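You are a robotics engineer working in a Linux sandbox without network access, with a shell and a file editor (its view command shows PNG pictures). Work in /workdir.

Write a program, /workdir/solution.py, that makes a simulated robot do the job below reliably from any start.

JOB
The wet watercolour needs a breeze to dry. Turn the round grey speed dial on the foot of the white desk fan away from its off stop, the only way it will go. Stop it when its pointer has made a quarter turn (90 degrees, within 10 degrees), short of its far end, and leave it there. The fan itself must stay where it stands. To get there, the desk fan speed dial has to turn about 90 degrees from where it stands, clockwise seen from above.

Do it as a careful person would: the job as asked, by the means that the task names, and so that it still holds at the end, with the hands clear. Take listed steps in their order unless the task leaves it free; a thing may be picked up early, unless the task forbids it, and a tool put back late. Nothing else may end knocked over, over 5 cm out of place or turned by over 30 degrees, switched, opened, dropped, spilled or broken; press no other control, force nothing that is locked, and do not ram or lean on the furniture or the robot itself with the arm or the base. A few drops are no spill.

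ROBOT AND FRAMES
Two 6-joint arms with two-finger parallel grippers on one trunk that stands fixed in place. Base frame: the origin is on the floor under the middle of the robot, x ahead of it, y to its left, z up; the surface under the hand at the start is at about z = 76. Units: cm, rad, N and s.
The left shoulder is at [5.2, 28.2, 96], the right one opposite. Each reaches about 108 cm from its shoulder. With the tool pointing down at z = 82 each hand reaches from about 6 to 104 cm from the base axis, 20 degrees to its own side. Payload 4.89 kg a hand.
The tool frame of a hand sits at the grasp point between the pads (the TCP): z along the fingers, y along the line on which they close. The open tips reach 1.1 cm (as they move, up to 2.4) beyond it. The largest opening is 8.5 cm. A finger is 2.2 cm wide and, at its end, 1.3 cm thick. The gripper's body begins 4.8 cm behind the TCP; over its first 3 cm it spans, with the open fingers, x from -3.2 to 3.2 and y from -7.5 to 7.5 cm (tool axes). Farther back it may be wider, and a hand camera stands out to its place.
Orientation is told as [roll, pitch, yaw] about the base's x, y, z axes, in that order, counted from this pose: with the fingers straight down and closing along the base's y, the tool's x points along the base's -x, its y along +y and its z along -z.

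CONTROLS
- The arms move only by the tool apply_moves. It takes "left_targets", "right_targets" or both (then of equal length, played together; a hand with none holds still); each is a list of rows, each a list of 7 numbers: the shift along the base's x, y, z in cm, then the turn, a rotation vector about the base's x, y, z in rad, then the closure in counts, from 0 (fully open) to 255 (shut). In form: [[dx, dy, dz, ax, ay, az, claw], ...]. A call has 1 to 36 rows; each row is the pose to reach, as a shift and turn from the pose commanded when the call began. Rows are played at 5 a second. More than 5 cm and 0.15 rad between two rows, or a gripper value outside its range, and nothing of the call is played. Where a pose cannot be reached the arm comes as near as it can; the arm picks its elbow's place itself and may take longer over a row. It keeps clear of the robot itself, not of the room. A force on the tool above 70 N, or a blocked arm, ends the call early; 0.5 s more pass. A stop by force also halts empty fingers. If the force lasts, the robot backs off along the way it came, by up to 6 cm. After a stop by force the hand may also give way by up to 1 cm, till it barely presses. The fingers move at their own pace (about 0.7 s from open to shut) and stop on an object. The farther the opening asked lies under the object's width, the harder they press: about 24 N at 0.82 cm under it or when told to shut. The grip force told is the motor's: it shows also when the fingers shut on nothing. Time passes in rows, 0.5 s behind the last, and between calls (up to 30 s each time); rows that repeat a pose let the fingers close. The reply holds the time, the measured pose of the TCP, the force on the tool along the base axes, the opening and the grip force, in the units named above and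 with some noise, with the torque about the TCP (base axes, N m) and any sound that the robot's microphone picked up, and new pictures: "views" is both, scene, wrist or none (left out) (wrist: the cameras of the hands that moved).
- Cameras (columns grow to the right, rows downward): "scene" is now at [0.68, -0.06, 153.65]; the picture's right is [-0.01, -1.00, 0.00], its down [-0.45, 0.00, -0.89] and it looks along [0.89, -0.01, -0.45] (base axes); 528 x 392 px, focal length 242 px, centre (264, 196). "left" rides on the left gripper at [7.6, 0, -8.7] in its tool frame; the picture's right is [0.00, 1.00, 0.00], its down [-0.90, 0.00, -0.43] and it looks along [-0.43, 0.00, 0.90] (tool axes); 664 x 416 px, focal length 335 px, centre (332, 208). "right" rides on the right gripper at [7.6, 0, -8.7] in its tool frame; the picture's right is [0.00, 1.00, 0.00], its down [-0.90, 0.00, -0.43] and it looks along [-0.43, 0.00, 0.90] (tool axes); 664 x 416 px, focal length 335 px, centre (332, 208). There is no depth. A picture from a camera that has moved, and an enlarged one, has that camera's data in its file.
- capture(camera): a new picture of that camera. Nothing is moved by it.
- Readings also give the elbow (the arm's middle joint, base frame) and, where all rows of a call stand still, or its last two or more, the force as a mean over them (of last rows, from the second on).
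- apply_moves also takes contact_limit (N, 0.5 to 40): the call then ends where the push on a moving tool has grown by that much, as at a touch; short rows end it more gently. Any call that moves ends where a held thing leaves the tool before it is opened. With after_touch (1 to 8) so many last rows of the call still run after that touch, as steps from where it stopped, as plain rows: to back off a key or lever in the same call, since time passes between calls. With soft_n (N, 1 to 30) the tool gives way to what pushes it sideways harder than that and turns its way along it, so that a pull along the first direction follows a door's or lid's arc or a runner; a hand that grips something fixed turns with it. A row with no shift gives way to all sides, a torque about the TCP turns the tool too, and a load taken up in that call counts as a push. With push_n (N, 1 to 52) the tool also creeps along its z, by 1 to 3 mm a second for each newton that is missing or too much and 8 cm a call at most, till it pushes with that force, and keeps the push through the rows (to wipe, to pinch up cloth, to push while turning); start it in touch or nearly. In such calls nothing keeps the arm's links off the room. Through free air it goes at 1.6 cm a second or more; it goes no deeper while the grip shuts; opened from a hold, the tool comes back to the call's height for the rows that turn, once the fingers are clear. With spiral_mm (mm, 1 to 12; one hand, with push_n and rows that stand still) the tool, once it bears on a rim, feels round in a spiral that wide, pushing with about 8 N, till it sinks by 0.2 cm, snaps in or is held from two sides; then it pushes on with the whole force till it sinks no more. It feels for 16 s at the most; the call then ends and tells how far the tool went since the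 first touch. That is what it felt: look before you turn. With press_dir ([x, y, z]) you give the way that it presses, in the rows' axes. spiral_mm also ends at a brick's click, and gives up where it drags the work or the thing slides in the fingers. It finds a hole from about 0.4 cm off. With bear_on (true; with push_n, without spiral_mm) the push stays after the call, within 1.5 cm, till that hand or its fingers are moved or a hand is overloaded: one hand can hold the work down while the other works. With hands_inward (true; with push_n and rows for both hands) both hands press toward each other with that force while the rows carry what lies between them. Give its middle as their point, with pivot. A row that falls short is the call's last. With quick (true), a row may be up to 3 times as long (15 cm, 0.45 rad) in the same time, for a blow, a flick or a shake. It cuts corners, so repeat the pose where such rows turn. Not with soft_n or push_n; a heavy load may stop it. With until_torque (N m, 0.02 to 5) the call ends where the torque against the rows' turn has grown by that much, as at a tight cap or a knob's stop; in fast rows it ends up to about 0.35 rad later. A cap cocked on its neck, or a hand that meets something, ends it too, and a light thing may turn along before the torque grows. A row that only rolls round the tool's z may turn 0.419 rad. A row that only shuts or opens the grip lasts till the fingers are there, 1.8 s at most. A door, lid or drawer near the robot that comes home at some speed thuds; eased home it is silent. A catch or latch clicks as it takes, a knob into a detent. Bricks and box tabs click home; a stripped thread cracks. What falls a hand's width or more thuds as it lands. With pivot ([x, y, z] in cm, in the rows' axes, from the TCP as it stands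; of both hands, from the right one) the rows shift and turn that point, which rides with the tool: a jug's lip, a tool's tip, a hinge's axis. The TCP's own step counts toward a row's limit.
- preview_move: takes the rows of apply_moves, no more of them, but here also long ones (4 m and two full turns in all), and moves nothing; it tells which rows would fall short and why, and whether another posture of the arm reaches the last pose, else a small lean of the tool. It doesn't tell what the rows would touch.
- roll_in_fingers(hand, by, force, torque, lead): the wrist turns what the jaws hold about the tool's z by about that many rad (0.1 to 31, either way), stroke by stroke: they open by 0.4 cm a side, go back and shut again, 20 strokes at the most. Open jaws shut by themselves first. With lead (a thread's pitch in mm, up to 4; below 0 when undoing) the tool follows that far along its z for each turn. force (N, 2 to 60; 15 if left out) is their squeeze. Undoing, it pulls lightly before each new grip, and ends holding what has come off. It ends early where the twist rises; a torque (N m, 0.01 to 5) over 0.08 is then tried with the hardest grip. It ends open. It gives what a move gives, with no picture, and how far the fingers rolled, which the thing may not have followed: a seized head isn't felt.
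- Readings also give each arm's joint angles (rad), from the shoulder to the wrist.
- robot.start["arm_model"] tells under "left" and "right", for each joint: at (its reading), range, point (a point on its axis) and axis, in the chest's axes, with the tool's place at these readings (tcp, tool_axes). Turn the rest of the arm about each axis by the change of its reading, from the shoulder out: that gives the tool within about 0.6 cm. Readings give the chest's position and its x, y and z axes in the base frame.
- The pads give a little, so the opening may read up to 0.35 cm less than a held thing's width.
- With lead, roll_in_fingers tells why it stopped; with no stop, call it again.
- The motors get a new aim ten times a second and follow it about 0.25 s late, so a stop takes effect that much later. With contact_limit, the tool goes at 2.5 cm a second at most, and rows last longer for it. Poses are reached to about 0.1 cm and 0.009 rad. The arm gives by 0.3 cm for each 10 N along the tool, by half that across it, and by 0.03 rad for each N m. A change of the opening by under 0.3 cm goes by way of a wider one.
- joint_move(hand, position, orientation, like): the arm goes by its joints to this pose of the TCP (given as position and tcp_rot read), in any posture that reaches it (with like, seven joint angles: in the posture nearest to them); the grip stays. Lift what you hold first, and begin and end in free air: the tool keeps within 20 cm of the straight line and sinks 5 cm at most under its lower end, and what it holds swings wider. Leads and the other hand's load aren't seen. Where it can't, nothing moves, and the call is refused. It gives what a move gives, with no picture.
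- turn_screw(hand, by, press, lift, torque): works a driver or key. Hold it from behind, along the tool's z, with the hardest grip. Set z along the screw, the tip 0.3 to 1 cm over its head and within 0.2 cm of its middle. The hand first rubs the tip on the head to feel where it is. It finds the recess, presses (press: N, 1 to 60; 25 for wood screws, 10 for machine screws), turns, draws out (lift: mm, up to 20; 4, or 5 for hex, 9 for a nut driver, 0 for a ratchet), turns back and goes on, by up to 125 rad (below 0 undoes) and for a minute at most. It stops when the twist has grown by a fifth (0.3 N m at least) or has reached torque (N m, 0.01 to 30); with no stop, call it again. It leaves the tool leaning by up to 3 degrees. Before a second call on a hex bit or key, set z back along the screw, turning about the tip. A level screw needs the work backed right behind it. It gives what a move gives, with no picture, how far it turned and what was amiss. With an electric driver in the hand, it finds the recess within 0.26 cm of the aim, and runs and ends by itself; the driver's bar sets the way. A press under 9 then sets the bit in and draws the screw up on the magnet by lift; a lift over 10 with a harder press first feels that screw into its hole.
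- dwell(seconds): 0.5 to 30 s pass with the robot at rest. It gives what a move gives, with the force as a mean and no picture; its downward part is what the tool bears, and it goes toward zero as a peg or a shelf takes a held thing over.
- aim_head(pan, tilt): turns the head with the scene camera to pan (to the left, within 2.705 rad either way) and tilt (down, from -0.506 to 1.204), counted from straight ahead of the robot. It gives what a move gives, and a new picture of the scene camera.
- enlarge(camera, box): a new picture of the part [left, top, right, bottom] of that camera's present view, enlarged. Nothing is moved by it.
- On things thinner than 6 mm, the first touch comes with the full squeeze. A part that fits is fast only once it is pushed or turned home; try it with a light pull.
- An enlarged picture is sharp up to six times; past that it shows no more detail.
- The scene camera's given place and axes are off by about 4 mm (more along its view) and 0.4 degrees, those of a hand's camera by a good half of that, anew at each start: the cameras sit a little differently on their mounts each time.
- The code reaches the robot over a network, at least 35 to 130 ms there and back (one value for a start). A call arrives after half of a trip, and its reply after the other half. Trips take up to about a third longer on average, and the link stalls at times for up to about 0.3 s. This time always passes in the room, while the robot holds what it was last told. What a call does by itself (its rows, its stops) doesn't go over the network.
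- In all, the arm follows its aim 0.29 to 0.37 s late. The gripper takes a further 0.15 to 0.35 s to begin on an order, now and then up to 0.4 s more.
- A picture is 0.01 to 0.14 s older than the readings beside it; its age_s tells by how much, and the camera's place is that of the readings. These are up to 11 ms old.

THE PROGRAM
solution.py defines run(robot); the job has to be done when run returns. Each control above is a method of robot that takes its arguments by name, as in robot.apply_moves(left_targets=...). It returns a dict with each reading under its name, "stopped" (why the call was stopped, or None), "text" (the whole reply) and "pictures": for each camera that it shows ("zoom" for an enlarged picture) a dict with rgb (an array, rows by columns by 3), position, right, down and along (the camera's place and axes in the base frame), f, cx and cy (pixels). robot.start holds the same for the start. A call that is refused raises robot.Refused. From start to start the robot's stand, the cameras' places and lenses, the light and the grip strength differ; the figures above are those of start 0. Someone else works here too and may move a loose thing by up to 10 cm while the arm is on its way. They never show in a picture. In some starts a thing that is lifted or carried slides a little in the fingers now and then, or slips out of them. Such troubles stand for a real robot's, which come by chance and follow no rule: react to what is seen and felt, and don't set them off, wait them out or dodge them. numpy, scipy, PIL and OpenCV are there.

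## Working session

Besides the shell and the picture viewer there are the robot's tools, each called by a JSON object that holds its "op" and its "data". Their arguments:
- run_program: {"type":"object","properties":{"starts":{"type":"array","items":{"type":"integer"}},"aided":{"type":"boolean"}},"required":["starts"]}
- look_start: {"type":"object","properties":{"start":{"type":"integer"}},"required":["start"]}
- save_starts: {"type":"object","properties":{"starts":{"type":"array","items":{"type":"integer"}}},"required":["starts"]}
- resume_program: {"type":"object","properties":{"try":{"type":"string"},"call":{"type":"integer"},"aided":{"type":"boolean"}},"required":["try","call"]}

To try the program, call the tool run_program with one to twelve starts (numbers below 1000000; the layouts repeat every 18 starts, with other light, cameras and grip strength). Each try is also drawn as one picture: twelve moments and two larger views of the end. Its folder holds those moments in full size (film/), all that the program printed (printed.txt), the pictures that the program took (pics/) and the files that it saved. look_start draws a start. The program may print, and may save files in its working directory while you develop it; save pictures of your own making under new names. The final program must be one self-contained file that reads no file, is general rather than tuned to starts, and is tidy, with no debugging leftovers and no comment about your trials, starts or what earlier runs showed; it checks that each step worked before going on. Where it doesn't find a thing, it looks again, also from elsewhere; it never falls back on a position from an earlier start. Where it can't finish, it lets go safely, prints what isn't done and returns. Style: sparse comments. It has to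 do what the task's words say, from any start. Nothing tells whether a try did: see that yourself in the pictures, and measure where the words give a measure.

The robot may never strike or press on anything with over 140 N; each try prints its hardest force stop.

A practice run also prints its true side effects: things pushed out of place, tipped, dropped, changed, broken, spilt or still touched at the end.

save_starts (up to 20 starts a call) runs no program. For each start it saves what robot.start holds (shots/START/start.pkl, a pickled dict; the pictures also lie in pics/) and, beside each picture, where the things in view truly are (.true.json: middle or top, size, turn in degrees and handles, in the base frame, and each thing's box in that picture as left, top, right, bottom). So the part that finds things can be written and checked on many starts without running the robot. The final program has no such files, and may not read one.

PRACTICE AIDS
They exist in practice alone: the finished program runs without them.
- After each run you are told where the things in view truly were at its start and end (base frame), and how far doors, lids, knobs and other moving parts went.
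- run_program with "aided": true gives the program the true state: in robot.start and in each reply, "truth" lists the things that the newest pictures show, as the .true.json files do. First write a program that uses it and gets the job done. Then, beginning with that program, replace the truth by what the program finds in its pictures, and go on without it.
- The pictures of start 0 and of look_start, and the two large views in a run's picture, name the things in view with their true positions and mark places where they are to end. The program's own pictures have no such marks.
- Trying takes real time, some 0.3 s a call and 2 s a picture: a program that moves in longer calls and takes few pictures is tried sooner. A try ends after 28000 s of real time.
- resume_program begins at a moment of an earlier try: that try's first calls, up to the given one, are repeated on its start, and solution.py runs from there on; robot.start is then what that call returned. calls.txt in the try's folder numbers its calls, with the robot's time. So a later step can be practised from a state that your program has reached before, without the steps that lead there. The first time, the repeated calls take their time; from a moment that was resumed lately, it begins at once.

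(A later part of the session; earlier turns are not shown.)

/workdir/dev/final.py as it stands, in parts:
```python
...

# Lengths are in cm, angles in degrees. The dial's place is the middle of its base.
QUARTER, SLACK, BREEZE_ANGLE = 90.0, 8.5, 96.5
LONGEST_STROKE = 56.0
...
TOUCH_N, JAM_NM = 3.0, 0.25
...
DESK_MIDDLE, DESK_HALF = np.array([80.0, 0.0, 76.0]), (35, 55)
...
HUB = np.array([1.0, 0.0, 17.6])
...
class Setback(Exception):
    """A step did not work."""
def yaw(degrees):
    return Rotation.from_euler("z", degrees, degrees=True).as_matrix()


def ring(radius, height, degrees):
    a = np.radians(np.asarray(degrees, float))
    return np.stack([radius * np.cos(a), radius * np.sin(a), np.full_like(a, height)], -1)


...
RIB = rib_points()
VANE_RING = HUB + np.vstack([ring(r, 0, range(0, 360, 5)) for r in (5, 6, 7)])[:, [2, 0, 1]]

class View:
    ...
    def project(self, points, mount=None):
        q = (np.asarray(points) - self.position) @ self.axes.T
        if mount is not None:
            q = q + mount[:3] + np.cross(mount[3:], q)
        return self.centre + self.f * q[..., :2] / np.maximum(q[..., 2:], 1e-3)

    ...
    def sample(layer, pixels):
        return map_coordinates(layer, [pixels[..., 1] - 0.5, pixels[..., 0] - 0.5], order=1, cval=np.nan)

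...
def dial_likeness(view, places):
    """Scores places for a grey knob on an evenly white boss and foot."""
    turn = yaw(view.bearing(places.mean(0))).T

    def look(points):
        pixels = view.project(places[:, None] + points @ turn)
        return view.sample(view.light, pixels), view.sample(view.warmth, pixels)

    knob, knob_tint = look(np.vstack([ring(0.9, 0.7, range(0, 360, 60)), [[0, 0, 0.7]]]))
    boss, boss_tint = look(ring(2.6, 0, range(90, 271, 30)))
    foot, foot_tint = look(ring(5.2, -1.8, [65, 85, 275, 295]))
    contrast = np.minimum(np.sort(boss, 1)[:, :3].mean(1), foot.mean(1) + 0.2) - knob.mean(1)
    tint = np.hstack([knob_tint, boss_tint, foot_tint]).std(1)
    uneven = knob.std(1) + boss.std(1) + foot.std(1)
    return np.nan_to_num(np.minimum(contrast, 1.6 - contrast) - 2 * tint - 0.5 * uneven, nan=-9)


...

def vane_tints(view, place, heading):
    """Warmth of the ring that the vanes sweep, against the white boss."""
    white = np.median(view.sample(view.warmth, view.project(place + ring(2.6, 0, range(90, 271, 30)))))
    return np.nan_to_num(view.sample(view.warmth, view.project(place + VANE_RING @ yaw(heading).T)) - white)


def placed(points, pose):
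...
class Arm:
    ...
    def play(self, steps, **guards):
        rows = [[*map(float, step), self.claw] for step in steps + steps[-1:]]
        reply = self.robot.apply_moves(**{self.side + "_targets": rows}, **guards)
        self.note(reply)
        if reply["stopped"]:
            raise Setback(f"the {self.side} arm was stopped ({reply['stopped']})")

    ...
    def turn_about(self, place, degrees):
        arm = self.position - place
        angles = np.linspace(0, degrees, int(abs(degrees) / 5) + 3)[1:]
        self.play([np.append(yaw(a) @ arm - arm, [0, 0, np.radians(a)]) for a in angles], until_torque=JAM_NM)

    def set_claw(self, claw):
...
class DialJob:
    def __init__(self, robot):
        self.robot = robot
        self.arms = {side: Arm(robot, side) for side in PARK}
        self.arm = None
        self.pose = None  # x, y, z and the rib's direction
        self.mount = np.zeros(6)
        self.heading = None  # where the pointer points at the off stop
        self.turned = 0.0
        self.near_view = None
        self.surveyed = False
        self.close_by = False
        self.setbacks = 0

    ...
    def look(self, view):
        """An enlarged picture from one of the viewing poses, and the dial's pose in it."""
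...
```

{"op": "run_program", "data": {"starts": [105,108]}}

```text
start 105: the program ran to its end; ended at 352 s after 249 calls; force stops 0; side effects: none; picture: runs/015_start105/film.png
truly, at the start (base frame, cm): desk fan speed dial middle [91.8, 0.0, 80.7], turned to 0.0 degrees (shut 0.0, open 120.0); black brush pen middle [68.6, -25.1, 76.6], turned -94.0 degrees; blue brush pen middle [68.0, -22.1, 76.6], turned -94.0 degrees; red brush pen middle [61.1, -46.3, 76.5], turned -156.0 degrees; stained paper towel middle [71.3, -40.2, 76.4]; green brush pen middle [68.6, -19.3, 76.6], turned -91.0 degrees; black pen cap middle [73.7, -25.3, 76.7], turned -94.0 degrees; blue pen cap middle [73.1, -22.2, 76.7], turned -94.0 degrees; yellow brush pen middle [68.0, -16.1, 76.6], turned -92.0 degrees; green pen cap middle [73.7, -19.2, 76.7], turned -91.0 degrees; brown brush pen middle [61.1, -51.6, 76.5], turned -153.0 degrees; yellow pen cap middle [73.1, -16.1, 76.7], turned -92.0 degrees; set square middle [86.2, -39.3, 78.5], turned -87.0 degrees; supply box lid middle [88.4, -30.5, 78.1], turned to -0.0 degrees (shut 0.0, open 125.0); watercolour block middle [66.5, -1.5, 76.5], turned -93.0 degrees
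truly, at the end (base frame, cm): desk fan speed dial middle [91.8, 0.0, 80.7], turned to 96.3 degrees (shut 0.0, open 120.0); red brush pen middle [61.1, -46.3, 76.5], turned -156.0 degrees; brown brush pen middle [61.1, -51.6, 76.5], turned -153.0 degrees; stained paper towel middle [71.3, -40.2, 76.4]; black brush pen middle [68.6, -25.1, 76.6], turned -94.0 degrees; blue brush pen middle [68.0, -22.1, 76.6], turned -94.0 degrees; green brush pen middle [68.6, -19.3, 76.6], turned -91.0 degrees
truly, parts that move: desk fan speed dial turns from 0 (shut) to 120 (open) degrees: 0 at the start, 0 to 96.3 on the way, 96.3 at the end; supply box lid turns from 0 (shut) to 125 (open) degrees: -0 at the start, -0 to -0 on the way, -0 at the end; desk fan vanes turns from 0 (shut) to 180 (open) degrees: 0 at the start, 0 to 465282 on the way, 465282 at the end
The pointer stands at -0.5 degrees.
Looking again: the dial is not before the fingers.
The pointer stands at -0.5 degrees.
The pointer stands at 60.4 degrees.
Looking again: the dial is not before the fingers.
The pointer stands at 59.5 degrees.
Looking again: the right arm was stopped (stopped in row 3 (right hand): the force on the tool changed by as much as was asked; the commanded pose now lies on the row's line, as far along as the tool got).
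The pointer stands at 59.9 degrees.
Looking again: the right arm was stopped (stopped in row 3 (right hand): the force on the tool changed by as much as was asked; the commanded pose now lies on the row's line, as far along as the tool got).
The pointer stands at 41.0 degrees.
The pointer stands at 89.2 degrees.
Looking again: the fingers did not close on the dial.
The pointer stands at 88.8 degrees.
The pointer stands at 95.7 degrees.
Done: the dial has made its quarter turn and the fan runs.

start 108: the program ran to its end; ended at 358 s after 253 calls; force stops 0; side effects: none; picture: runs/015_start108/film.png
truly, at the start (base frame, cm): desk fan speed dial middle [86.8, 0.0, 80.7], turned to 0.0 degrees (shut 0.0, open 120.0); eraser middle [72.5, 11.0, 76.6], turned -20.0 degrees; watercolour block middle [61.5, -1.5, 76.5], turned -93.0 degrees; blue brush pen middle [63.0, -22.1, 76.6], turned -94.0 degrees; green brush pen middle [63.6, -19.3, 76.6], turned -91.0 degrees; black brush pen middle [63.6, -25.1, 76.6], turned -94.0 degrees; yellow brush pen middle [63.0, -16.1, 76.6], turned -92.0 degrees; blue pen cap middle [68.1, -22.2, 76.7], turned -94.0 degrees; desk fan vanes middle [88.3, 0.0, 97.2], turned to 0.0 degrees (shut 0.0, open 180.0); green pen cap middle [68.7, -19.2, 76.7], turned -91.0 degrees; yellow pen cap middle [68.1, -16.1, 76.7], turned -92.0 degrees; black pen cap middle [68.7, -25.3, 76.7], turned -94.0 degrees; graphite pencil middle [71.2, -2.0, 76.4], turned -178.0 degrees
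truly, at the end (base frame, cm): desk fan speed dial middle [86.7, -0.1, 80.7], turned to 97.1 degrees (shut 0.0, open 120.0); red brush pen middle [56.1, -46.3, 76.5], turned -156.0 degrees; brown brush pen middle [56.1, -51.6, 76.5], turned -153.0 degrees; stained paper towel middle [66.3, -40.2, 76.4]; black brush pen middle [63.6, -25.1, 76.6], turned -94.0 degrees; blue brush pen middle [63.0, -22.1, 76.6], turned -94.0 degrees; green brush pen middle [63.6, -19.3, 76.6], turned -91.0 degrees; black pen cap middle [68.7, -25.3, 76.7], turned -94.0 degrees; blue pen cap middle [68.1, -22.2, 76.7], turned -94.0 degrees; sketchbook middle [64.5, -58.2, 76.4], turned -87.0 degrees; yellow brush pen middle [63.0, -16.1, 76.6], turned -92.0 degrees
truly, parts that move: desk fan speed dial turns from 0 (shut) to 120 (open) degrees: 0 at the start, 0 to 97.1 on the way, 97.1 at the end; desk fan vanes turns from 0 (shut) to 180 (open) degrees: 0 at the start, 0 to 462824 on the way, 462824 at the end; supply box lid turns from 0 (shut) to 125 (open) degrees: -0 at the start, -0 to -0 on the way, -0 at the end
The pointer stands at -0.4 degrees.
Looking again: the dial is not before the fingers.
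The pointer stands at -0.3 degrees.
The pointer stands at 60.0 degrees.
Looking again: the dial is not before the fingers.
The pointer stands at 59.7 degrees.
Looking again: the left arm was stopped (stopped in row 4 (left hand): the force on the tool changed by as much as was asked; the commanded pose now lies on the row's line, as far along as the tool got).
The pointer stands at 59.9 degrees.
Looking again: the left arm was stopped (stopped in row 3 (left hand): the force on the tool changed by as much as was asked; the commanded pose now lies on the row's line, as far along as the tool got).
The pointer stands at 40.8 degrees.
The pointer stands at 90.5 degrees.
Looking again: the fingers did not close on the dial.
The pointer stands at 89.9 degrees.
The pointer stands at 97.0 degrees.
Done: the dial has made its quarter turn and the fan runs.
```

```bash
cd /workdir; cat > dev/tail_inj2.py <<'E'

_spot = DialJob.spot
def spot(self, camera, middle, half):
    p = _spot(self, camera, middle, half)
    print('spot', camera, p)
    if camera == 'scene' or (camera == 'left' and half == DESK_HALF): return None
    return p
DialJob.spot = spot
_turn = Arm.turn_about
N = [0]
def turn(self, place, degrees):
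    N[0] += 1
    if N[0] == 1:
        _turn(self, place, degrees / 2); raise Setback('jam')
    if N[0] == 3: raise ValueError('fault')
    _turn(self, place, degrees)
Arm.turn_about = turn
E
cat dev/final.py dev/tail_log.py dev/tail_inj2.py > solution.py
```

```text
(no output)
```

{"op": "run_program", "data": {"starts": [109]}}

```text
start 109: the program ran to its end; ended at 169 s after 116 calls; force stops 0; side effects: none; picture: runs/016_start109/film.png
truly, at the start (base frame, cm): desk fan speed dial middle [91.8, 5.0, 80.7], turned to 0.0 degrees (shut 0.0, open 120.0); blue brush pen middle [68.0, -17.1, 76.6], turned -94.0 degrees; green brush pen middle [68.6, -14.3, 76.6], turned -91.0 degrees; black brush pen middle [68.6, -20.1, 76.6], turned -94.0 degrees; yellow brush pen middle [68.0, -11.1, 76.6], turned -92.0 degrees; blue pen cap middle [73.1, -17.2, 76.7], turned -94.0 degrees; green pen cap middle [73.7, -14.2, 76.7], turned -91.0 degrees; yellow pen cap middle [73.1, -11.1, 76.7], turned -92.0 degrees; black pen cap middle [73.7, -20.3, 76.7], turned -94.0 degrees; watercolour block middle [66.5, 3.5, 76.5], turned -93.0 degrees; red brush pen middle [61.1, -41.3, 76.5], turned -156.0 degrees; stained paper towel middle [71.3, -35.2, 76.4]; brown brush pen middle [61.1, -46.6, 76.5], turned -153.0 degrees; graphite pencil middle [76.2, 3.0, 76.4], turned -178.0 degrees; set square middle [86.2, -34.3, 78.5], turned -87.0 degrees
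truly, at the end (base frame, cm): desk fan speed dial middle [91.8, 5.0, 80.7], turned to 85.0 degrees (shut 0.0, open 120.0); red brush pen middle [61.1, -41.3, 76.5], turned -156.0 degrees; brown brush pen middle [61.1, -46.6, 76.5], turned -153.0 degrees; stained paper towel middle [71.3, -35.2, 76.4]; sketchbook middle [69.5, -53.2, 76.4], turned -87.0 degrees; black brush pen middle [68.6, -20.1, 76.6], turned -94.0 degrees
truly, parts that move: desk fan speed dial turns from 0 (shut) to 120 (open) degrees: 0 at the start, 0 to 85 on the way, 85 at the end; desk fan vanes turns from 0 (shut) to 180 (open) degrees: 0 at the start, 0 to 9193.8 on the way, 9193.8 at the end; supply box lid turns from 0 (shut) to 125 (open) degrees: -0 at the start, -0 to -0 on the way, -0 at the end
spot scene [90.72  4.94 79.6  -2.2 ]
spot scene [90.52  4.67 79.6  -0.8 ]
spot scene [90.99  5.27 79.6   0.  ]
spot left [92.06  5.16 79.6  -0.7 ]
spot right [91.77  4.95 79.6  -0.3 ]
spot left [92.08  5.15 79.6  -0.2 ]
The pointer stands at 0.2 degrees.
Looking again: jam.
spot left [ 91.91   5.19  79.73 -28.8 ]
The pointer stands at 29.1 degrees.
The pointer stands at 85.2 degrees.
Not done: fault. The dial has turned about 85 of 90 degrees.
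```

```bash
cd /workdir; python - <<'E'
s=open('dev/final.py').read()
def rep(a,b,n=1):
    global s
    assert s.count(a)==n,(a,s.count(a))
    s=s.replace(a,b)
rep('''def vane_tints(view, place, heading):
    """Warmth of the ring that the vanes sweep, against the white boss."""
    white = np.median(view.sample(view.warmth, view.project(place + ring(2.6, 0, range(90, 271, 30)))))
    return np.nan_to_num(view.sample(view.warmth, view.project(place + VANE_RING @ yaw(heading).T)) - white)
''','''def vane_tints(view, place, heading):
    """Warmth of the ring that the vanes sweep, against the white boss."""
    boss, vanes = (view.sample(view.warmth, view.project(place + points @ yaw(heading).T))
                   for points in (BOSS_FRONT, VANE_RING))
    return np.nan_to_num(vanes - np.median(boss))
''')
rep("look(ring(2.6, 0, range(90, 271, 30)))","look(BOSS_FRONT)")
rep("VANE_RING = HUB","BOSS_FRONT = ring(2.6, 0, range(90, 271, 30))\nVANE_RING = HUB")
rep('''        arm = self.position - place
        angles = np.linspace(0, degrees, int(abs(degrees) / 5) + 3)[1:]
        self.play([np.append(yaw(a) @ arm - arm, [0, 0, np.radians(a)]) for a in angles], until_torque=JAM_NM)
''','''        lever = self.position - place
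        angles = np.linspace(0, degrees, int(abs(degrees) / 5) + 3)[1:]
        steps = [np.append(yaw(a) @ lever - lever, [0, 0, np.radians(a)]) for a in angles]
        self.play(steps, until_torque=JAM_NM)
''')
rep('''        self.pose = None  # x, y, z and the rib's direction''','''        self.pose = None  # the dial's x, y, z and the direction of its rib''')
rep('''# Lengths are in cm, angles in degrees. The dial's place is the middle of its base.
''','''# Lengths are in cm, angles in degrees. The dial is a round body with a rib on top;
# its place is the middle of its base, which sits on a raised boss of the fan's foot.
''')
open('dev/final.py','w').write(s)
E
cp dev/final.py solution.py; python -m pyflakes solution.py 2>&1 | head; awk 'length>120' solution.py; wc -l solution.py; sed -n 1,135p solution.py; grep -n "#" solution.py; grep -nE "open\(|pickle|truth" solution.py
```

```text
python3.13: No module named pyflakes
527 solution.py
"""Turns the speed dial of the desk fan a quarter turn clockwise, in short strokes checked by eye."""
import cv2
import numpy as np
from scipy.ndimage import gaussian_filter1d, map_coordinates, maximum_filter
from scipy.optimize import least_squares
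from scipy.spatial.transform import Rotation

# Lengths are in cm, angles in degrees. The dial is a round body with a rib on top;
# its place is the middle of its base, which sits on a raised boss of the fan's foot.
QUARTER, SLACK, BREEZE_ANGLE = 90.0, 8.5, 96.5
LONGEST_STROKE = 56.0
ROUNDS = 14
TOUCH_N, JAM_NM = 3.0, 0.25
LEAST_AGREEMENT = 0.5

DESK_MIDDLE, DESK_HALF = np.array([80.0, 0.0, 76.0]), (35, 55)
DIAL_OVER_DESK = np.array([0.0, 0.0, 3.6])
BODY_PROFILE = ((1.59, 0.0), (1.5, 1.26), (1.45, 1.4), (1.34, 1.46))  # radius, height
RIB_HALF, RIB_MIDDLE, RIB_ROUND = np.array([1.48, 0.42, 0.54]), 2.0, 0.12
RIB_SPAN = (1.5, 2.5)
HUB = np.array([1.0, 0.0, 17.6])
MARK_ANGLES = (60.0, 120.0)

FINGERS_DOWN = np.diag([-1.0, 1.0, -1.0])
CAMERA_ON_TOOL = np.array([7.6, 0.0, -8.7])
PARK = {"left": np.array([48.0, 38.0, 112.0]), "right": np.array([48.0, -38.0, 112.0])}
OPEN, SHUT = 115, 180
GRIP_SLOPE, GRIP_POINT, STAND_OFF = 35.0, np.array([-0.75, 0.0, 2.6]), 7.0
HELD_WIDTHS, FREE_WIDTH = (2.8, 3.5), 4.2

# Azimuth, slope of the tool, the camera's distance and height from the dial, roll.
HIGH_VIEW = (0, 65, 43, 38, 0)
FAR_VIEW = (0, 65, 29, 25, 0)
SIDE_VIEWS = ((-20, 58, 24, 19, 45), (20, 58, 24, 19, -45))
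NEAR_VIEWS = ((0, 55, 22, 18, 0), (25, 55, 22, 18, 0), (-25, 55, 22, 18, 0))


class Setback(Exception):
    """A step did not work."""


def yaw(degrees):
    return Rotation.from_euler("z", degrees, degrees=True).as_matrix()


def ring(radius, height, degrees):
    a = np.radians(np.asarray(degrees, float))
    return np.stack([radius * np.cos(a), radius * np.sin(a), np.full_like(a, height)], -1)


def wrap(degrees, period=360.0):
    return (degrees + period / 2) % period - period / 2


def rib_points():
    corners = np.array([[x, y, z] for x in (-1, 1) for y in (-1, 1) for z in (-1, 1)])
    ball = np.vstack([ring(np.cos(e), np.sin(e), range(0, 360, 30)) for e in np.radians(range(-90, 91, 30))])
    points = (corners * (RIB_HALF - RIB_ROUND))[:, None] + RIB_ROUND * ball
    return points.reshape(-1, 3) + [0, 0, RIB_MIDDLE]


BODY = np.vstack([ring(r, z, range(0, 360, 6)) for r, z in BODY_PROFILE])
RIB = rib_points()
BOSS_FRONT = ring(2.6, 0, range(90, 271, 30))
VANE_RING = HUB + np.vstack([ring(r, 0, range(0, 360, 5)) for r in (5, 6, 7)])[:, [2, 0, 1]]


class View:
    """A picture and its camera. mount is the camera's small error: shift (cm) and turn (rad)."""

    def __init__(self, picture, position):
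        self.position = np.asarray(position, float)
        self.axes = np.array([picture[k] for k in ("right", "down", "along")], float)
        self.f = picture["f"]
        self.centre = np.array([picture["cx"], picture["cy"]], float)
        logs = np.log(cv2.GaussianBlur(np.asarray(picture["rgb"], np.float32), (0, 0), 0.7) + 8)
        self.size = np.array(logs.shape[1::-1])
        self.light = logs.mean(2)
        self.warmth = logs[..., 0] - logs[..., 2]

    def project(self, points, mount=None):
        q = (np.asarray(points) - self.position) @ self.axes.T
        if mount is not None:
            q = q + mount[:3] + np.cross(mount[3:], q)
        return self.centre + self.f * q[..., :2] / np.maximum(q[..., 2:], 1e-3)

    @staticmethod
    def sample(layer, pixels):
        return map_coordinates(layer, [pixels[..., 1] - 0.5, pixels[..., 0] - 0.5], order=1, cval=np.nan)

    def scale(self, point):
        return self.f / ((point - self.position) @ self.axes[2])

    def bearing(self, point):
        d = point - self.position
        return np.degrees(np.arctan2(d[1], d[0]))


def dial_likeness(view, places):
    """Scores places for a grey knob on an evenly white boss and foot."""
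    turn = yaw(view.bearing(places.mean(0))).T

    def look(points):
        pixels = view.project(places[:, None] + points @ turn)
        return view.sample(view.light, pixels), view.sample(view.warmth, pixels)

    knob, knob_tint = look(np.vstack([ring(0.9, 0.7, range(0, 360, 60)), [[0, 0, 0.7]]]))
    boss, boss_tint = look(BOSS_FRONT)
    foot, foot_tint = look(ring(5.2, -1.8, [65, 85, 275, 295]))
    contrast = np.minimum(np.sort(boss, 1)[:, :3].mean(1), foot.mean(1) + 0.2) - knob.mean(1)
    tint = np.hstack([knob_tint, boss_tint, foot_tint]).std(1)
    uneven = knob.std(1) + boss.std(1) + foot.std(1)
    return np.nan_to_num(np.minimum(contrast, 1.6 - contrast) - 2 * tint - 0.5 * uneven, nan=-9)


def level_grid(middle, half, step):
    xs, ys = (np.arange(-h, h + step, step) for h in half)
    return middle + np.stack(np.meshgrid(xs, ys, [0.0], indexing="ij"), -1)[:, :, 0]


def candidates(view, middle, half):
    """Places round middle that look like the dial, the best first."""
    grid = level_grid(middle, half, 0.4)
    score = dial_likeness(view, grid.reshape(-1, 3)).reshape(grid.shape[:2])
    peak = (score == maximum_filter(score, 11)) & (score > 0.15)
    return list(grid[peak][np.argsort(-score[peak])])


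def vane_tints(view, place, heading):
    """Warmth of the ring that the vanes sweep, against the white boss."""
    boss, vanes = (view.sample(view.warmth, view.project(place + points @ yaw(heading).T))
                   for points in (BOSS_FRONT, VANE_RING))
    return np.nan_to_num(vanes - np.median(boss))


8:# Lengths are in cm, angles in degrees. The dial is a round body with a rib on top;
9:# its place is the middle of its base, which sits on a raised boss of the fan's foot.
18:BODY_PROFILE = ((1.59, 0.0), (1.5, 1.26), (1.45, 1.4), (1.34, 1.46))  # radius, height
31:# Azimuth, slope of the tool, the camera's distance and height from the dial, roll.
340:        self.pose = None  # the dial's x, y, z and the direction of its rib
342:        self.heading = None  # where the pointer points at the off stop
357:        # Placed by the tool's reading, so that what is seen and where the fingers go share one frame.
486:            # Between two speeds the motor may be off: go on, but within the tolerance.
```

{"op": "run_program", "data": {"starts": [216,217,218,219,220,221,222,223,224,225,226,227]}}

```text
start 216: the program ran to its end; ended at 138 s after 91 calls; force stops 0; side effects: none; picture: runs/017_start216/film.png
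truly, at the start (base frame, cm): desk fan speed dial middle [86.8, 0.0, 80.7], turned to 0.0 degrees (shut 0.0, open 120.0); blue brush pen middle [63.0, -22.1, 76.6], turned -94.0 degrees; green brush pen middle [63.6, -19.3, 76.6], turned -91.0 degrees; yellow brush pen middle [63.0, -16.1, 76.6], turned -92.0 degrees; black brush pen middle [63.6, -25.1, 76.6], turned -94.0 degrees; blue pen cap middle [68.1, -22.2, 76.7], turned -94.0 degrees; green pen cap middle [68.7, -19.2, 76.7], turned -91.0 degrees; yellow pen cap middle [68.1, -16.1, 76.7], turned -92.0 degrees; black pen cap middle [68.7, -25.3, 76.7], turned -94.0 degrees; desk fan vanes middle [88.3, 0.0, 97.2], turned to 0.0 degrees (shut 0.0, open 180.0); watercolour block middle [61.5, -1.5, 76.5], turned -93.0 degrees; stained paper towel middle [66.3, -40.2, 76.4]
truly, at the end (base frame, cm): desk fan speed dial middle [86.8, -0.1, 80.7], turned to 97.6 degrees (shut 0.0, open 120.0); red brush pen middle [56.1, -46.3, 76.5], turned -156.0 degrees; brown brush pen middle [56.1, -51.6, 76.5], turned -153.0 degrees; stained paper towel middle [66.3, -40.2, 76.4]; black brush pen middle [63.6, -25.1, 76.6], turned -94.0 degrees; blue brush pen middle [63.0, -22.1, 76.6], turned -94.0 degrees; green brush pen middle [63.6, -19.3, 76.6], turned -91.0 degrees; black pen cap middle [68.7, -25.3, 76.7], turned -94.0 degrees; blue pen cap middle [68.1, -22.2, 76.7], turned -94.0 degrees; yellow brush pen middle [63.0, -16.1, 76.6], turned -92.0 degrees; sketchbook middle [64.5, -58.2, 76.4], turned -87.0 degrees
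truly, parts that move: desk fan speed dial turns from 0 (shut) to 120 (open) degrees: 0 at the start, 0 to 97.6 on the way, 97.6 at the end; desk fan vanes turns from 0 (shut) to 180 (open) degrees: 0 at the start, 0 to 161825 on the way, 161825 at the end; supply box lid turns from 0 (shut) to 125 (open) degrees: -0 at the start, -0 to -0 on the way, -0 at the end
The pointer stands at 0.0 degrees.
The pointer stands at 59.7 degrees.
The pointer stands at 91.0 degrees.
The pointer stands at 97.3 degrees.
Done: the dial has made its quarter turn and the fan runs.

start 217: the program ran to its end; ended at 136 s after 88 calls; force stops 0; side effects: none; picture: runs/017_start217/film.png
truly, at the start (base frame, cm): desk fan speed dial middle [91.8, 5.0, 80.7], turned to 0.0 degrees (shut 0.0, open 120.0); eraser middle [77.5, 16.0, 76.6], turned -20.0 degrees; desk fan vanes middle [93.3, 5.0, 97.2], turned to 0.0 degrees (shut 0.0, open 180.0); watercolour block middle [66.5, 3.5, 76.5], turned -93.0 degrees; yellow brush pen middle [68.0, -11.1, 76.6], turned -92.0 degrees; blue brush pen middle [68.0, -17.1, 76.6], turned -94.0 degrees; green brush pen middle [68.6, -14.3, 76.6], turned -91.0 degrees; black brush pen middle [68.6, -20.1, 76.6], turned -94.0 degrees; graphite pencil middle [76.2, 3.0, 76.4], turned -178.0 degrees; yellow pen cap middle [73.1, -11.0, 76.7], turned -92.0 degrees; blue pen cap middle [73.1, -17.2, 76.7], turned -94.0 degrees; green pen cap middle [73.7, -14.2, 76.7], turned -91.0 degrees; black pen cap middle [73.7, -20.3, 76.7], turned -94.0 degrees
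truly, at the end (base frame, cm): desk fan speed dial middle [91.8, 5.0, 80.7], turned to 96.0 degrees (shut 0.0, open 120.0); red brush pen middle [61.1, -41.2, 76.5], turned -156.0 degrees; brown brush pen middle [61.1, -46.6, 76.5], turned -153.0 degrees; stained paper towel middle [71.3, -35.2, 76.4]; sketchbook middle [69.5, -53.1, 76.4], turned -87.0 degrees; black brush pen middle [68.6, -20.1, 76.6], turned -94.0 degrees
truly, parts that move: desk fan speed dial turns from 0 (shut) to 120 (open) degrees: 0 at the start, 0 to 96 on the way, 96 at the end; desk fan vanes turns from 0 (shut) to 180 (open) degrees: 0 at the start, 0 to 158388 on the way, 158388 at the end; supply box lid turns from 0 (shut) to 125 (open) degrees: -0 at the start, -0 to -0 on the way, -0 at the end
The pointer stands at -0.1 degrees.
The pointer stands at 59.9 degrees.
The pointer stands at 89.9 degrees.
The pointer stands at 95.9 degrees.
Done: the dial has made its quarter turn and the fan runs.

start 218: the program ran to its end; ended at 140 s after 89 calls; force stops 0; side effects: none; picture: runs/017_start218/film.png
truly, at the start (base frame, cm): desk fan speed dial middle [91.8, 0.0, 80.7], turned to 0.0 degrees (shut 0.0, open 120.0); eraser middle [77.5, 11.0, 76.6], turned -20.0 degrees; watercolour block middle [66.5, -1.5, 76.5], turned -93.0 degrees; desk fan vanes middle [93.3, 0.0, 97.2], turned to 0.0 degrees (shut 0.0, open 180.0); blue brush pen middle [68.0, -22.1, 76.6], turned -94.0 degrees; black brush pen middle [68.6, -25.1, 76.6], turned -94.0 degrees; green brush pen middle [68.6, -19.3, 76.6], turned -91.0 degrees; graphite pencil middle [76.2, -2.0, 76.4], turned -178.0 degrees; yellow brush pen middle [68.0, -16.1, 76.6], turned -92.0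 degrees
truly, at the end (base frame, cm): desk fan speed dial middle [91.8, -0.1, 80.7], turned to 96.9 degrees (shut 0.0, open 120.0); red brush pen middle [61.1, -46.2, 76.5], turned -156.0 degrees; brown brush pen middle [61.1, -51.6, 76.5], turned -153.0 degrees; black brush pen middle [68.6, -25.1, 76.6], turned -94.0 degrees; stained paper towel middle [71.3, -40.2, 76.4]; blue brush pen middle [68.0, -22.1, 76.6], turned -94.0 degrees; green brush pen middle [68.6, -19.3, 76.6], turned -91.0 degrees
truly, parts that move: desk fan speed dial turns from 0 (shut) to 120 (open) degrees: 0 at the start, 0 to 96.9 on the way, 96.9 at the end; desk fan vanes turns from 0 (shut) to 180 (open) degrees: 0 at the start, 0 to 166920 on the way, 166920 at the end; supply box lid turns from 0 (shut) to 125 (open) degrees: -0 at the start, -0 to -0 on the way, -0 at the end
The pointer stands at -0.2 degrees.
The pointer stands at 60.7 degrees.
The pointer stands at 90.1 degrees.
The pointer stands at 97.4 degrees.
Done: the dial has made its quarter turn and the fan runs.

start 219: the program ran to its end; ended at 145 s after 90 calls; force stops 0; side effects: none; picture: runs/017_start219/film.png
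truly, at the start (base frame, cm): desk fan speed dial middle [86.8, 0.0, 80.7], turned to 0.0 degrees (shut 0.0, open 120.0); eraser middle [72.5, 11.0, 76.6], turned -20.0 degrees; blue brush pen middle [63.0, -22.1, 76.6], turned -94.0 degrees; black brush pen middle [63.6, -25.1, 76.6], turned -94.0 degrees; green brush pen middle [63.6, -19.3, 76.6], turned -91.0 degrees; watercolour block middle [61.5, -1.5, 76.5], turned -93.0 degrees; yellow brush pen middle [63.0, -16.1, 76.6], turned -92.0 degrees; desk fan vanes middle [88.3, 0.0, 97.2], turned to 0.0 degrees (shut 0.0, open 180.0); blue pen cap middle [68.1, -22.2, 76.7], turned -94.0 degrees; black pen cap middle [68.7, -25.3, 76.7], turned -94.0 degrees; green pen cap middle [68.7, -19.2, 76.7], turned -91.0 degrees; yellow pen cap middle [68.1, -16.1, 76.7], turned -92.0 degrees; graphite pencil middle [71.2, -2.0, 76.4], turned -178.0 degrees; red brush pen middle [56.1, -46.3, 76.5], turned -156.0 degrees; stained paper towel middle [66.3, -40.2, 76.4]
truly, at the end (base frame, cm): desk fan speed dial middle [86.8, 0.0, 80.7], turned to 97.3 degrees (shut 0.0, open 120.0); red brush pen middle [56.1, -46.3, 76.5], turned -156.0 degrees; brown brush pen middle [56.1, -51.6, 76.5], turned -153.0 degrees; stained paper towel middle [66.3, -40.2, 76.4]; black brush pen middle [63.6, -25.1, 76.6], turned -94.0 degrees; blue brush pen middle [63.0, -22.1, 76.6], turned -94.0 degrees; green brush pen middle [63.6, -19.3, 76.6], turned -91.0 degrees; black pen cap middle [68.7, -25.3, 76.7], turned -94.0 degrees; blue pen cap middle [68.1, -22.2, 76.7], turned -94.0 degrees; yellow brush pen middle [63.0, -16.1, 76.6], turned -92.0 degrees; sketchbook middle [64.5, -58.2, 76.4], turned -87.0 degrees
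truly, parts that move: desk fan speed dial turns from 0 (shut) to 120 (open) degrees: 0 at the start, 0 to 97.3 on the way, 97.3 at the end; desk fan vanes turns from 0 (shut) to 180 (open) degrees: 0 at the start, 0 to 169146 on the way, 169146 at the end; supply box lid turns from 0 (shut) to 125 (open) degrees: -0 at the start, -0 to -0 on the way, -0 at the end
The pointer stands at -0.3 degrees.
The pointer stands at 60.2 degrees.
The pointer stands at 90.3 degrees.
The pointer stands at 97.5 degrees.
Done: the dial has made its quarter turn and the fan runs.

start 220: the program ran to its end; ended at 141 s after 92 calls; force stops 0; side effects: none; picture: runs/017_start220/film.png
truly, at the start (base frame, cm): desk fan speed dial middle [91.8, 5.0, 80.7], turned to 0.0 degrees (shut 0.0, open 120.0); black brush pen middle [68.6, -20.1, 76.6], turned -94.0 degrees; stained paper towel middle [71.3, -35.2, 76.4]; blue brush pen middle [68.0, -17.1, 76.6], turned -94.0 degrees; black pen cap middle [73.7, -20.3, 76.7], turned -94.0 degrees; blue pen cap middle [73.1, -17.2, 76.7], turned -94.0 degrees; green brush pen middle [68.6, -14.3, 76.6], turned -91.0 degrees; red brush pen middle [61.1, -41.3, 76.5], turned -156.0 degrees; set square middle [86.2, -34.3, 78.5], turned -87.0 degrees; green pen cap middle [73.7, -14.2, 76.7], turned -91.0 degrees; yellow brush pen middle [68.0, -11.1, 76.6], turned -92.0 degrees; yellow pen cap middle [73.1, -11.1, 76.7], turned -92.0 degrees; brown brush pen middle [61.1, -46.6, 76.5], turned -153.0 degrees; supply box lid middle [88.4, -25.5, 78.1], turned to -0.0 degrees (shut 0.0, open 125.0); supply box middle [88.4, -25.5, 76.8], turned -90.0 degrees; brown pen cap middle [77.7, -49.6, 76.7], turned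 25.0 degrees
truly, at the end (base frame, cm): desk fan speed dial middle [91.7, 4.9, 80.7], turned to 96.9 degrees (shut 0.0, open 120.0); red brush pen middle [61.1, -41.3, 76.5], turned -156.0 degrees; brown brush pen middle [61.1, -46.6, 76.5], turned -153.0 degrees; stained paper towel middle [71.3, -35.2, 76.4]; sketchbook middle [69.5, -53.2, 76.4], turned -87.0 degrees; black brush pen middle [68.6, -20.1, 76.6], turned -94.0 degrees
truly, parts that move: desk fan speed dial turns from 0 (shut) to 120 (open) degrees: 0 at the start, 0 to 97 on the way, 96.9 at the end; supply box lid turns from 0 (shut) to 125 (open) degrees: -0 at the start, -0 to -0 on the way, -0 at the end; desk fan vanes turns from 0 (shut) to 180 (open) degrees: 0 at the start, 0 to 159230 on the way, 159230 at the end
The pointer stands at -0.0 degrees.
The pointer stands at 60.2 degrees.
The pointer stands at 90.7 degrees.
The pointer stands at 97.1 degrees.
Done: the dial has made its quarter turn and the fan runs.

start 221: the program ran to its end; ended at 141 s after 91 calls; force stops 0; side effects: none; picture: runs/017_start221/film.png
truly, at the start (base frame, cm): desk fan speed dial middle [91.8, 0.0, 80.7], turned to 0.0 degrees (shut 0.0, open 120.0); blue brush pen middle [68.0, -22.1, 76.6], turned -94.0 degrees; black brush pen middle [68.6, -25.1, 76.6], turned -94.0 degrees; green brush pen middle [68.6, -19.3, 76.6], turned -91.0 degrees; yellow brush pen middle [68.0, -16.1, 76.6], turned -92.0 degrees; blue pen cap middle [73.1, -22.2, 76.7], turned -94.0 degrees; black pen cap middle [73.7, -25.3, 76.7], turned -94.0 degrees; green pen cap middle [73.7, -19.2, 76.7], turned -91.0 degrees; yellow pen cap middle [73.1, -16.1, 76.7], turned -92.0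 degrees; stained paper towel middle [71.3, -40.2, 76.4]; watercolour block middle [66.5, -1.5, 76.5], turned -93.0 degrees; set square middle [86.2, -39.3, 78.5], turned -87.0 degrees; desk fan vanes middle [93.3, 0.0, 97.2], turned to 0.0 degrees (shut 0.0, open 180.0); red brush pen middle [61.1, -46.3, 76.5], turned -156.0 degrees; supply box lid middle [88.4, -30.5, 78.1], turned to -0.0 degrees (shut 0.0, open 125.0); graphite pencil middle [76.2, -2.0, 76.4], turned -178.0 degrees
truly, at the end (base frame, cm): desk fan speed dial middle [91.8, -0.1, 80.7], turned to 97.2 degrees (shut 0.0, open 120.0); red brush pen middle [61.1, -46.3, 76.5], turned -156.0 degrees; brown brush pen middle [61.1, -51.6, 76.5], turned -153.0 degrees; stained paper towel middle [71.3, -40.2, 76.4]; black brush pen middle [68.6, -25.1, 76.6], turned -94.0 degrees; blue brush pen middle [68.0, -22.1, 76.6], turned -94.0 degrees; green brush pen middle [68.6, -19.3, 76.6], turned -91.0 degrees
truly, parts that move: desk fan speed dial turns from 0 (shut) to 120 (open) degrees: 0 at the start, 0 to 97.2 on the way, 97.2 at the end; desk fan vanes turns from 0 (shut) to 180 (open) degrees: 0 at the start, 0 to 166681 on the way, 166681 at the end; supply box lid turns from 0 (shut) to 125 (open) degrees: -0 at the start, -0 to -0 on the way, -0 at the end
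The pointer stands at 0.4 degrees.
The pointer stands at 60.6 degrees.
The pointer stands at 89.3 degrees.
The pointer stands at 97.6 degrees.
Done: the dial has made its quarter turn and the fan runs.

start 222: the program ran to its end; ended at 137 s after 89 calls; force stops 0; side effects: none; picture: runs/017_start222/film.png
truly, at the start (base frame, cm): desk fan speed dial middle [86.8, 0.0, 80.7], turned to 0.0 degrees (shut 0.0, open 120.0); blue pen cap middle [68.1, -22.2, 76.7], turned -94.0 degrees; green pen cap middle [68.7, -19.2, 76.7], turned -91.0 degrees; green brush pen middle [63.6, -19.3, 76.6], turned -91.0 degrees; yellow pen cap middle [68.1, -16.1, 76.7], turned -92.0 degrees; blue brush pen middle [63.0, -22.1, 76.6], turned -94.0 degrees; black pen cap middle [68.7, -25.3, 76.7], turned -94.0 degrees; black brush pen middle [63.6, -25.1, 76.6], turned -94.0 degrees; yellow brush pen middle [63.0, -16.1, 76.6], turned -92.0 degrees; desk fan vanes middle [88.3, 0.0, 97.2], turned to 0.0 degrees (shut 0.0, open 180.0); supply box lid middle [83.4, -30.5, 78.1], turned to -0.0 degrees (shut 0.0, open 125.0); set square middle [81.2, -39.3, 78.5], turned -87.0 degrees; stained paper towel middle [66.3, -40.2, 76.4]; supply box middle [83.4, -30.5, 76.8], turned -90.0 degrees; watercolour block middle [61.5, -1.5, 76.5], turned -93.0 degrees; graphite pencil middle [71.2, -2.0, 76.4], turned -178.0 degrees
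truly, at the end (base frame, cm): desk fan speed dial middle [86.8, 0.0, 80.7], turned to 97.7 degrees (shut 0.0, open 120.0); red brush pen middle [56.1, -46.3, 76.5], turned -156.0 degrees; brown brush pen middle [56.1, -51.6, 76.5], turned -153.0 degrees; stained paper towel middle [66.3, -40.2, 76.4]; black brush pen middle [63.6, -25.1, 76.6], turned -94.0 degrees; blue brush pen middle [63.0, -22.1, 76.6], turned -94.0 degrees; green brush pen middle [63.6, -19.3, 76.6], turned -91.0 degrees; black pen cap middle [68.7, -25.3, 76.7], turned -94.0 degrees; blue pen cap middle [68.1, -22.2, 76.7], turned -94.0 degrees; yellow brush pen middle [63.0, -16.1, 76.6], turned -92.0 degrees; sketchbook middle [64.5, -58.2, 76.4], turned -87.0 degrees
truly, parts that move: desk fan speed dial turns from 0 (shut) to 120 (open) degrees: 0 at the start, 0 to 97.7 on the way, 97.7 at the end; desk fan vanes turns from 0 (shut) to 180 (open) degrees: 0 at the start, 0 to 163809 on the way, 163809 at the end; supply box lid turns from 0 (shut) to 125 (open) degrees: -0 at the start, -0 to -0 on the way, -0 at the end
The pointer stands at -1.0 degrees.
The pointer stands at 59.7 degrees.
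The pointer stands at 90.4 degrees.
The pointer stands at 97.2 degrees.
Done: the dial has made its quarter turn and the fan runs.

start 223: the program ran to its end; ended at 146 s after 92 calls; force stops 0; side effects: none; picture: runs/017_start223/film.png
truly, at the start (base frame, cm): desk fan speed dial middle [91.8, 5.0, 80.7], turned to 0.0 degrees (shut 0.0, open 120.0); blue brush pen middle [68.0, -17.1, 76.6], turned -94.0 degrees; black brush pen middle [68.6, -20.1, 76.6], turned -94.0 degrees; green brush pen middle [68.6, -14.3, 76.6], turned -91.0 degrees; yellow brush pen middle [68.0, -11.1, 76.6], turned -92.0 degrees; blue pen cap middle [73.1, -17.2, 76.7], turned -94.0 degrees; black pen cap middle [73.7, -20.3, 76.7], turned -94.0 degrees; red brush pen middle [61.1, -41.3, 76.5], turned -156.0 degrees; green pen cap middle [73.7, -14.2, 76.7], turned -91.0 degrees; yellow pen cap middle [73.1, -11.1, 76.7], turned -92.0 degrees; stained paper towel middle [71.3, -35.2, 76.4]; brown brush pen middle [61.1, -46.6, 76.5], turned -153.0 degrees; watercolour block middle [66.5, 3.5, 76.5], turned -93.0 degrees; set square middle [86.2, -34.3, 78.5], turned -87.0 degrees; eraser middle [77.5, 16.0, 76.6], turned -20.0 degrees
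truly, at the end (base frame, cm): desk fan speed dial middle [91.8, 4.9, 80.7], turned to 96.4 degrees (shut 0.0, open 120.0); red brush pen middle [61.1, -41.3, 76.5], turned -156.0 degrees; brown brush pen middle [61.1, -46.6, 76.5], turned -153.0 degrees; stained paper towel middle [71.3, -35.2, 76.4]; sketchbook middle [69.5, -53.2, 76.4], turned -87.0 degrees; black brush pen middle [68.6, -20.1, 76.6], turned -94.0 degrees
truly, parts that move: desk fan speed dial turns from 0 (shut) to 120 (open) degrees: 0 at the start, 0 to 96.4 on the way, 96.4 at the end; desk fan vanes turns from 0 (shut) to 180 (open) degrees: 0 at the start, 0 to 167634 on the way, 167634 at the end; supply box lid turns from 0 (shut) to 125 (open) degrees: -0 at the start, -0 to -0 on the way, -0 at the end
The pointer stands at -0.3 degrees.
The pointer stands at 60.2 degrees.
The pointer stands at 89.9 degrees.
The pointer stands at 96.2 degrees.
Done: the dial has made its quarter turn and the fan runs.

start 224: the program ran to its end; ended at 131 s after 89 calls; force stops 0; side effects: none; picture: runs/017_start224/film.png
truly, at the start (base frame, cm): desk fan speed dial middle [91.8, 0.0, 80.7], turned to 0.0 degrees (shut 0.0, open 120.0); blue brush pen middle [68.0, -22.1, 76.6], turned -94.0 degrees; black brush pen middle [68.6, -25.1, 76.6], turned -94.0 degrees; green brush pen middle [68.6, -19.3, 76.6], turned -91.0 degrees; yellow brush pen middle [68.0, -16.1, 76.6], turned -92.0 degrees; red brush pen middle [61.1, -46.3, 76.5], turned -156.0 degrees; blue pen cap middle [73.1, -22.2, 76.7], turned -94.0 degrees; black pen cap middle [73.7, -25.3, 76.7], turned -94.0 degrees; green pen cap middle [73.7, -19.2, 76.7], turned -91.0 degrees; stained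 paper towel middle [71.3, -40.2, 76.4]; yellow pen cap middle [73.1, -16.1, 76.7], turned -92.0 degrees; eraser middle [77.5, 11.0, 76.6], turned -20.0 degrees; brown brush pen middle [61.1, -51.6, 76.5], turned -153.0 degrees
truly, at the end (base frame, cm): desk fan speed dial middle [91.8, 0.0, 80.7], turned to 96.7 degrees (shut 0.0, open 120.0); red brush pen middle [61.1, -46.3, 76.5], turned -156.0 degrees; brown brush pen middle [61.1, -51.6, 76.5], turned -153.0 degrees; black brush pen middle [68.6, -25.1, 76.6], turned -94.0 degrees; stained paper towel middle [71.3, -40.2, 76.4]; blue brush pen middle [68.0, -22.1, 76.6], turned -94.0 degrees; green brush pen middle [68.6, -19.3, 76.6], turned -91.0 degrees
truly, parts that move: desk fan speed dial turns from 0 (shut) to 120 (open) degrees: 0 at the start, 0 to 96.7 on the way, 96.7 at the end; desk fan vanes turns from 0 (shut) to 180 (open) degrees: 0 at the start, 0 to 153866 on the way, 153866 at the end; supply box lid turns from 0 (shut) to 125 (open) degrees: -0 at the start, -0 to -0 on the way, -0 at the end
The pointer stands at -0.5 degrees.
The pointer stands at 60.1 degrees.
The pointer stands at 89.7 degrees.
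The pointer stands at 96.5 degrees.
Done: the dial has made its quarter turn and the fan runs.

start 225: the program ran to its end; ended at 135 s after 88 calls; force stops 0; side effects: none; picture: runs/017_start225/film.png
truly, at the start (base frame, cm): desk fan speed dial middle [91.8, 5.0, 80.7], turned to 0.0 degrees (shut 0.0, open 120.0); blue brush pen middle [68.0, -17.1, 76.6], turned -94.0 degrees; black brush pen middle [68.6, -20.1, 76.6], turned -94.0 degrees; green brush pen middle [68.6, -14.3, 76.6], turned -91.0 degrees; yellow brush pen middle [68.0, -11.1, 76.6], turned -92.0 degrees; red brush pen middle [61.1, -41.3, 76.5], turned -156.0 degrees; blue pen cap middle [73.1, -17.2, 76.7], turned -94.0 degrees; black pen cap middle [73.7, -20.3, 76.7], turned -94.0 degrees; green pen cap middle [73.7, -14.2, 76.7], turned -91.0 degrees; yellow pen cap middle [73.1, -11.1, 76.7], turned -92.0 degrees; eraser middle [77.5, 16.0, 76.6], turned -20.0 degrees; stained paper towel middle [71.3, -35.2, 76.4]; desk fan vanes middle [93.3, 5.0, 97.2], turned to 0.0 degrees (shut 0.0, open 180.0); brown brush pen middle [61.1, -46.6, 76.5], turned -153.0 degrees; watercolour block middle [66.5, 3.5, 76.5], turned -93.0 degrees
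truly, at the end (base frame, cm): desk fan speed dial middle [91.8, 5.0, 80.7], turned to 95.6 degrees (shut 0.0, open 120.0); red brush pen middle [61.1, -41.3, 76.5], turned -156.0 degrees; brown brush pen middle [61.1, -46.6, 76.5], turned -153.0 degrees; stained paper towel middle [71.3, -35.2, 76.4]; sketchbook middle [69.5, -53.2, 76.4], turned -87.0 degrees; black brush pen middle [68.6, -20.1, 76.6], turned -94.0 degrees
truly, parts that move: desk fan speed dial turns from 0 (shut) to 120 (open) degrees: 0 at the start, 0 to 95.8 on the way, 95.6 at the end; desk fan vanes turns from 0 (shut) to 180 (open) degrees: 0 at the start, 0 to 159625 on the way, 159625 at the end; supply box lid turns from 0 (shut) to 125 (open) degrees: -0 at the start, -0 to -0 on the way, -0 at the end
The pointer stands at -0.3 degrees.
The pointer stands at 60.5 degrees.
The pointer stands at 90.7 degrees.
The pointer stands at 96.5 degrees.
Done: the dial has made its quarter turn and the fan runs.

start 226: the program ran to its end; ended at 143 s after 93 calls; force stops 0; side effects: none; picture: runs/017_start226/film.png
truly, at the start (base frame, cm): desk fan speed dial middle [91.8, 0.0, 80.7], turned to 0.0 degrees (shut 0.0, open 120.0); yellow brush pen middle [68.0, -16.1, 76.6], turned -92.0 degrees; green brush pen middle [68.6, -19.3, 76.6], turned -91.0 degrees; blue brush pen middle [68.0, -22.1, 76.6], turned -94.0 degrees; black brush pen middle [68.6, -25.1, 76.6], turned -94.0 degrees; yellow pen cap middle [73.1, -16.0, 76.7], turned -92.0 degrees; watercolour block middle [66.5, -1.5, 76.5], turned -93.0 degrees; blue pen cap middle [73.1, -22.2, 76.7], turned -94.0 degrees; green pen cap middle [73.7, -19.2, 76.7], turned -91.0 degrees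; black pen cap middle [73.7, -25.3, 76.7], turned -94.0 degrees; eraser middle [77.5, 11.0, 76.6], turned -20.0 degrees; graphite pencil middle [76.2, -2.0, 76.4], turned -178.0 degrees; red brush pen middle [61.1, -46.2, 76.5], turned -156.0 degrees; stained paper towel middle [71.3, -40.2, 76.4]; desk fan vanes middle [93.3, 0.0, 97.2], turned to 0.0 degrees (shut 0.0, open 180.0)
truly, at the end (base frame, cm): desk fan speed dial middle [91.8, 0.0, 80.7], turned to 96.7 degrees (shut 0.0, open 120.0); red brush pen middle [61.1, -46.2, 76.5], turned -156.0 degrees; brown brush pen middle [61.1, -51.6, 76.5], turned -153.0 degrees; black brush pen middle [68.6, -25.1, 76.6], turned -94.0 degrees; stained paper towel middle [71.3, -40.2, 76.4]; blue brush pen middle [68.0, -22.1, 76.6], turned -94.0 degrees; green brush pen middle [68.6, -19.3, 76.6], turned -91.0 degrees
truly, parts that move: desk fan speed dial turns from 0 (shut) to 120 (open) degrees: 0 at the start, 0 to 96.7 on the way, 96.7 at the end; desk fan vanes turns from 0 (shut) to 180 (open) degrees: 0 at the start, 0 to 160045 on the way, 160045 at the end; supply box lid turns from 0 (shut) to 125 (open) degrees: -0 at the start, -0 to -0 on the way, -0 at the end
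The pointer stands at -0.2 degrees.
The pointer stands at 60.6 degrees.
The pointer stands at 90.2 degrees.
The pointer stands at 96.9 degrees.
Done: the dial has made its quarter turn and the fan runs.

start 227: the program ran to its end; ended at 140 s after 92 calls; force stops 0; side effects: none; picture: runs/017_start227/film.png
truly, at the start (base frame, cm): desk fan speed dial middle [91.8, 5.0, 80.7], turned to 0.0 degrees (shut 0.0, open 120.0); blue brush pen middle [68.0, -17.1, 76.6], turned -94.0 degrees; black brush pen middle [68.6, -20.1, 76.6], turned -94.0 degrees; green brush pen middle [68.6, -14.3, 76.6], turned -91.0 degrees; yellow brush pen middle [68.0, -11.1, 76.6], turned -92.0 degrees; blue pen cap middle [73.1, -17.2, 76.7], turned -94.0 degrees; black pen cap middle [73.7, -20.3, 76.7], turned -94.0 degrees; green pen cap middle [73.7, -14.2, 76.7], turned -91.0 degrees; yellow pen cap middle [73.1, -11.1, 76.7], turned -92.0 degrees; stained paper towel middle [71.3, -35.2, 76.4]; red brush pen middle [61.1, -41.3, 76.5], turned -156.0 degrees; watercolour block middle [66.5, 3.5, 76.5], turned -93.0 degrees; set square middle [86.2, -34.3, 78.5], turned -87.0 degrees; supply box lid middle [88.4, -25.5, 78.1], turned to -0.0 degrees (shut 0.0, open 125.0); desk fan vanes middle [93.3, 5.0, 97.2], turned to 0.0 degrees (shut 0.0, open 180.0); graphite pencil middle [76.2, 3.0, 76.4], turned -178.0 degrees
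truly, at the end (base frame, cm): desk fan speed dial middle [91.7, 4.9, 80.7], turned to 97.5 degrees (shut 0.0, open 120.0); red brush pen middle [61.1, -41.3, 76.5], turned -156.0 degrees; brown brush pen middle [61.1, -46.6, 76.5], turned -153.0 degrees; stained paper towel middle [71.3, -35.2, 76.4]; sketchbook middle [69.5, -53.2, 76.4], turned -87.0 degrees; black brush pen middle [68.6, -20.1, 76.6], turned -94.0 degrees
truly, parts that move: desk fan speed dial turns from 0 (shut) to 120 (open) degrees: 0 at the start, 0 to 97.6 on the way, 97.5 at the end; supply box lid turns from 0 (shut) to 125 (open) degrees: -0 at the start, -0 to -0 on the way, -0 at the end; desk fan vanes turns from 0 (shut) to 180 (open) degrees: 0 at the start, 0 to 167967 on the way, 167967 at the end
The pointer stands at 0.0 degrees.
The pointer stands at 60.2 degrees.
The pointer stands at 90.4 degrees.
The pointer stands at 97.4 degrees.
Done: the dial has made its quarter turn and the fan runs.
```

```bash
cd /workdir; ls runs/017_start216/pics | tail -12; python - <<'E'
import glob,numpy as np
from PIL import Image
T=[]
for d in sorted(glob.glob('runs/017_start*')):
    z=sorted(glob.glob(d+'/pics/*zoom*.png'))
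    T.append(np.array(Image.open(z[-1]).convert('RGB').resize((442,277))))
Image.fromarray(np.vstack([np.hstack(T[i*4:i*4+4]) for i in range(3)])).save('dev/a.png')
E
```

```text
087_zoom.json
087_zoom.png
098_left.json
098_left.png
099_zoom.json
099_zoom.png
102_left.json
102_left.png
104_left.json
104_left.png
106_left.json
106_left.png
```

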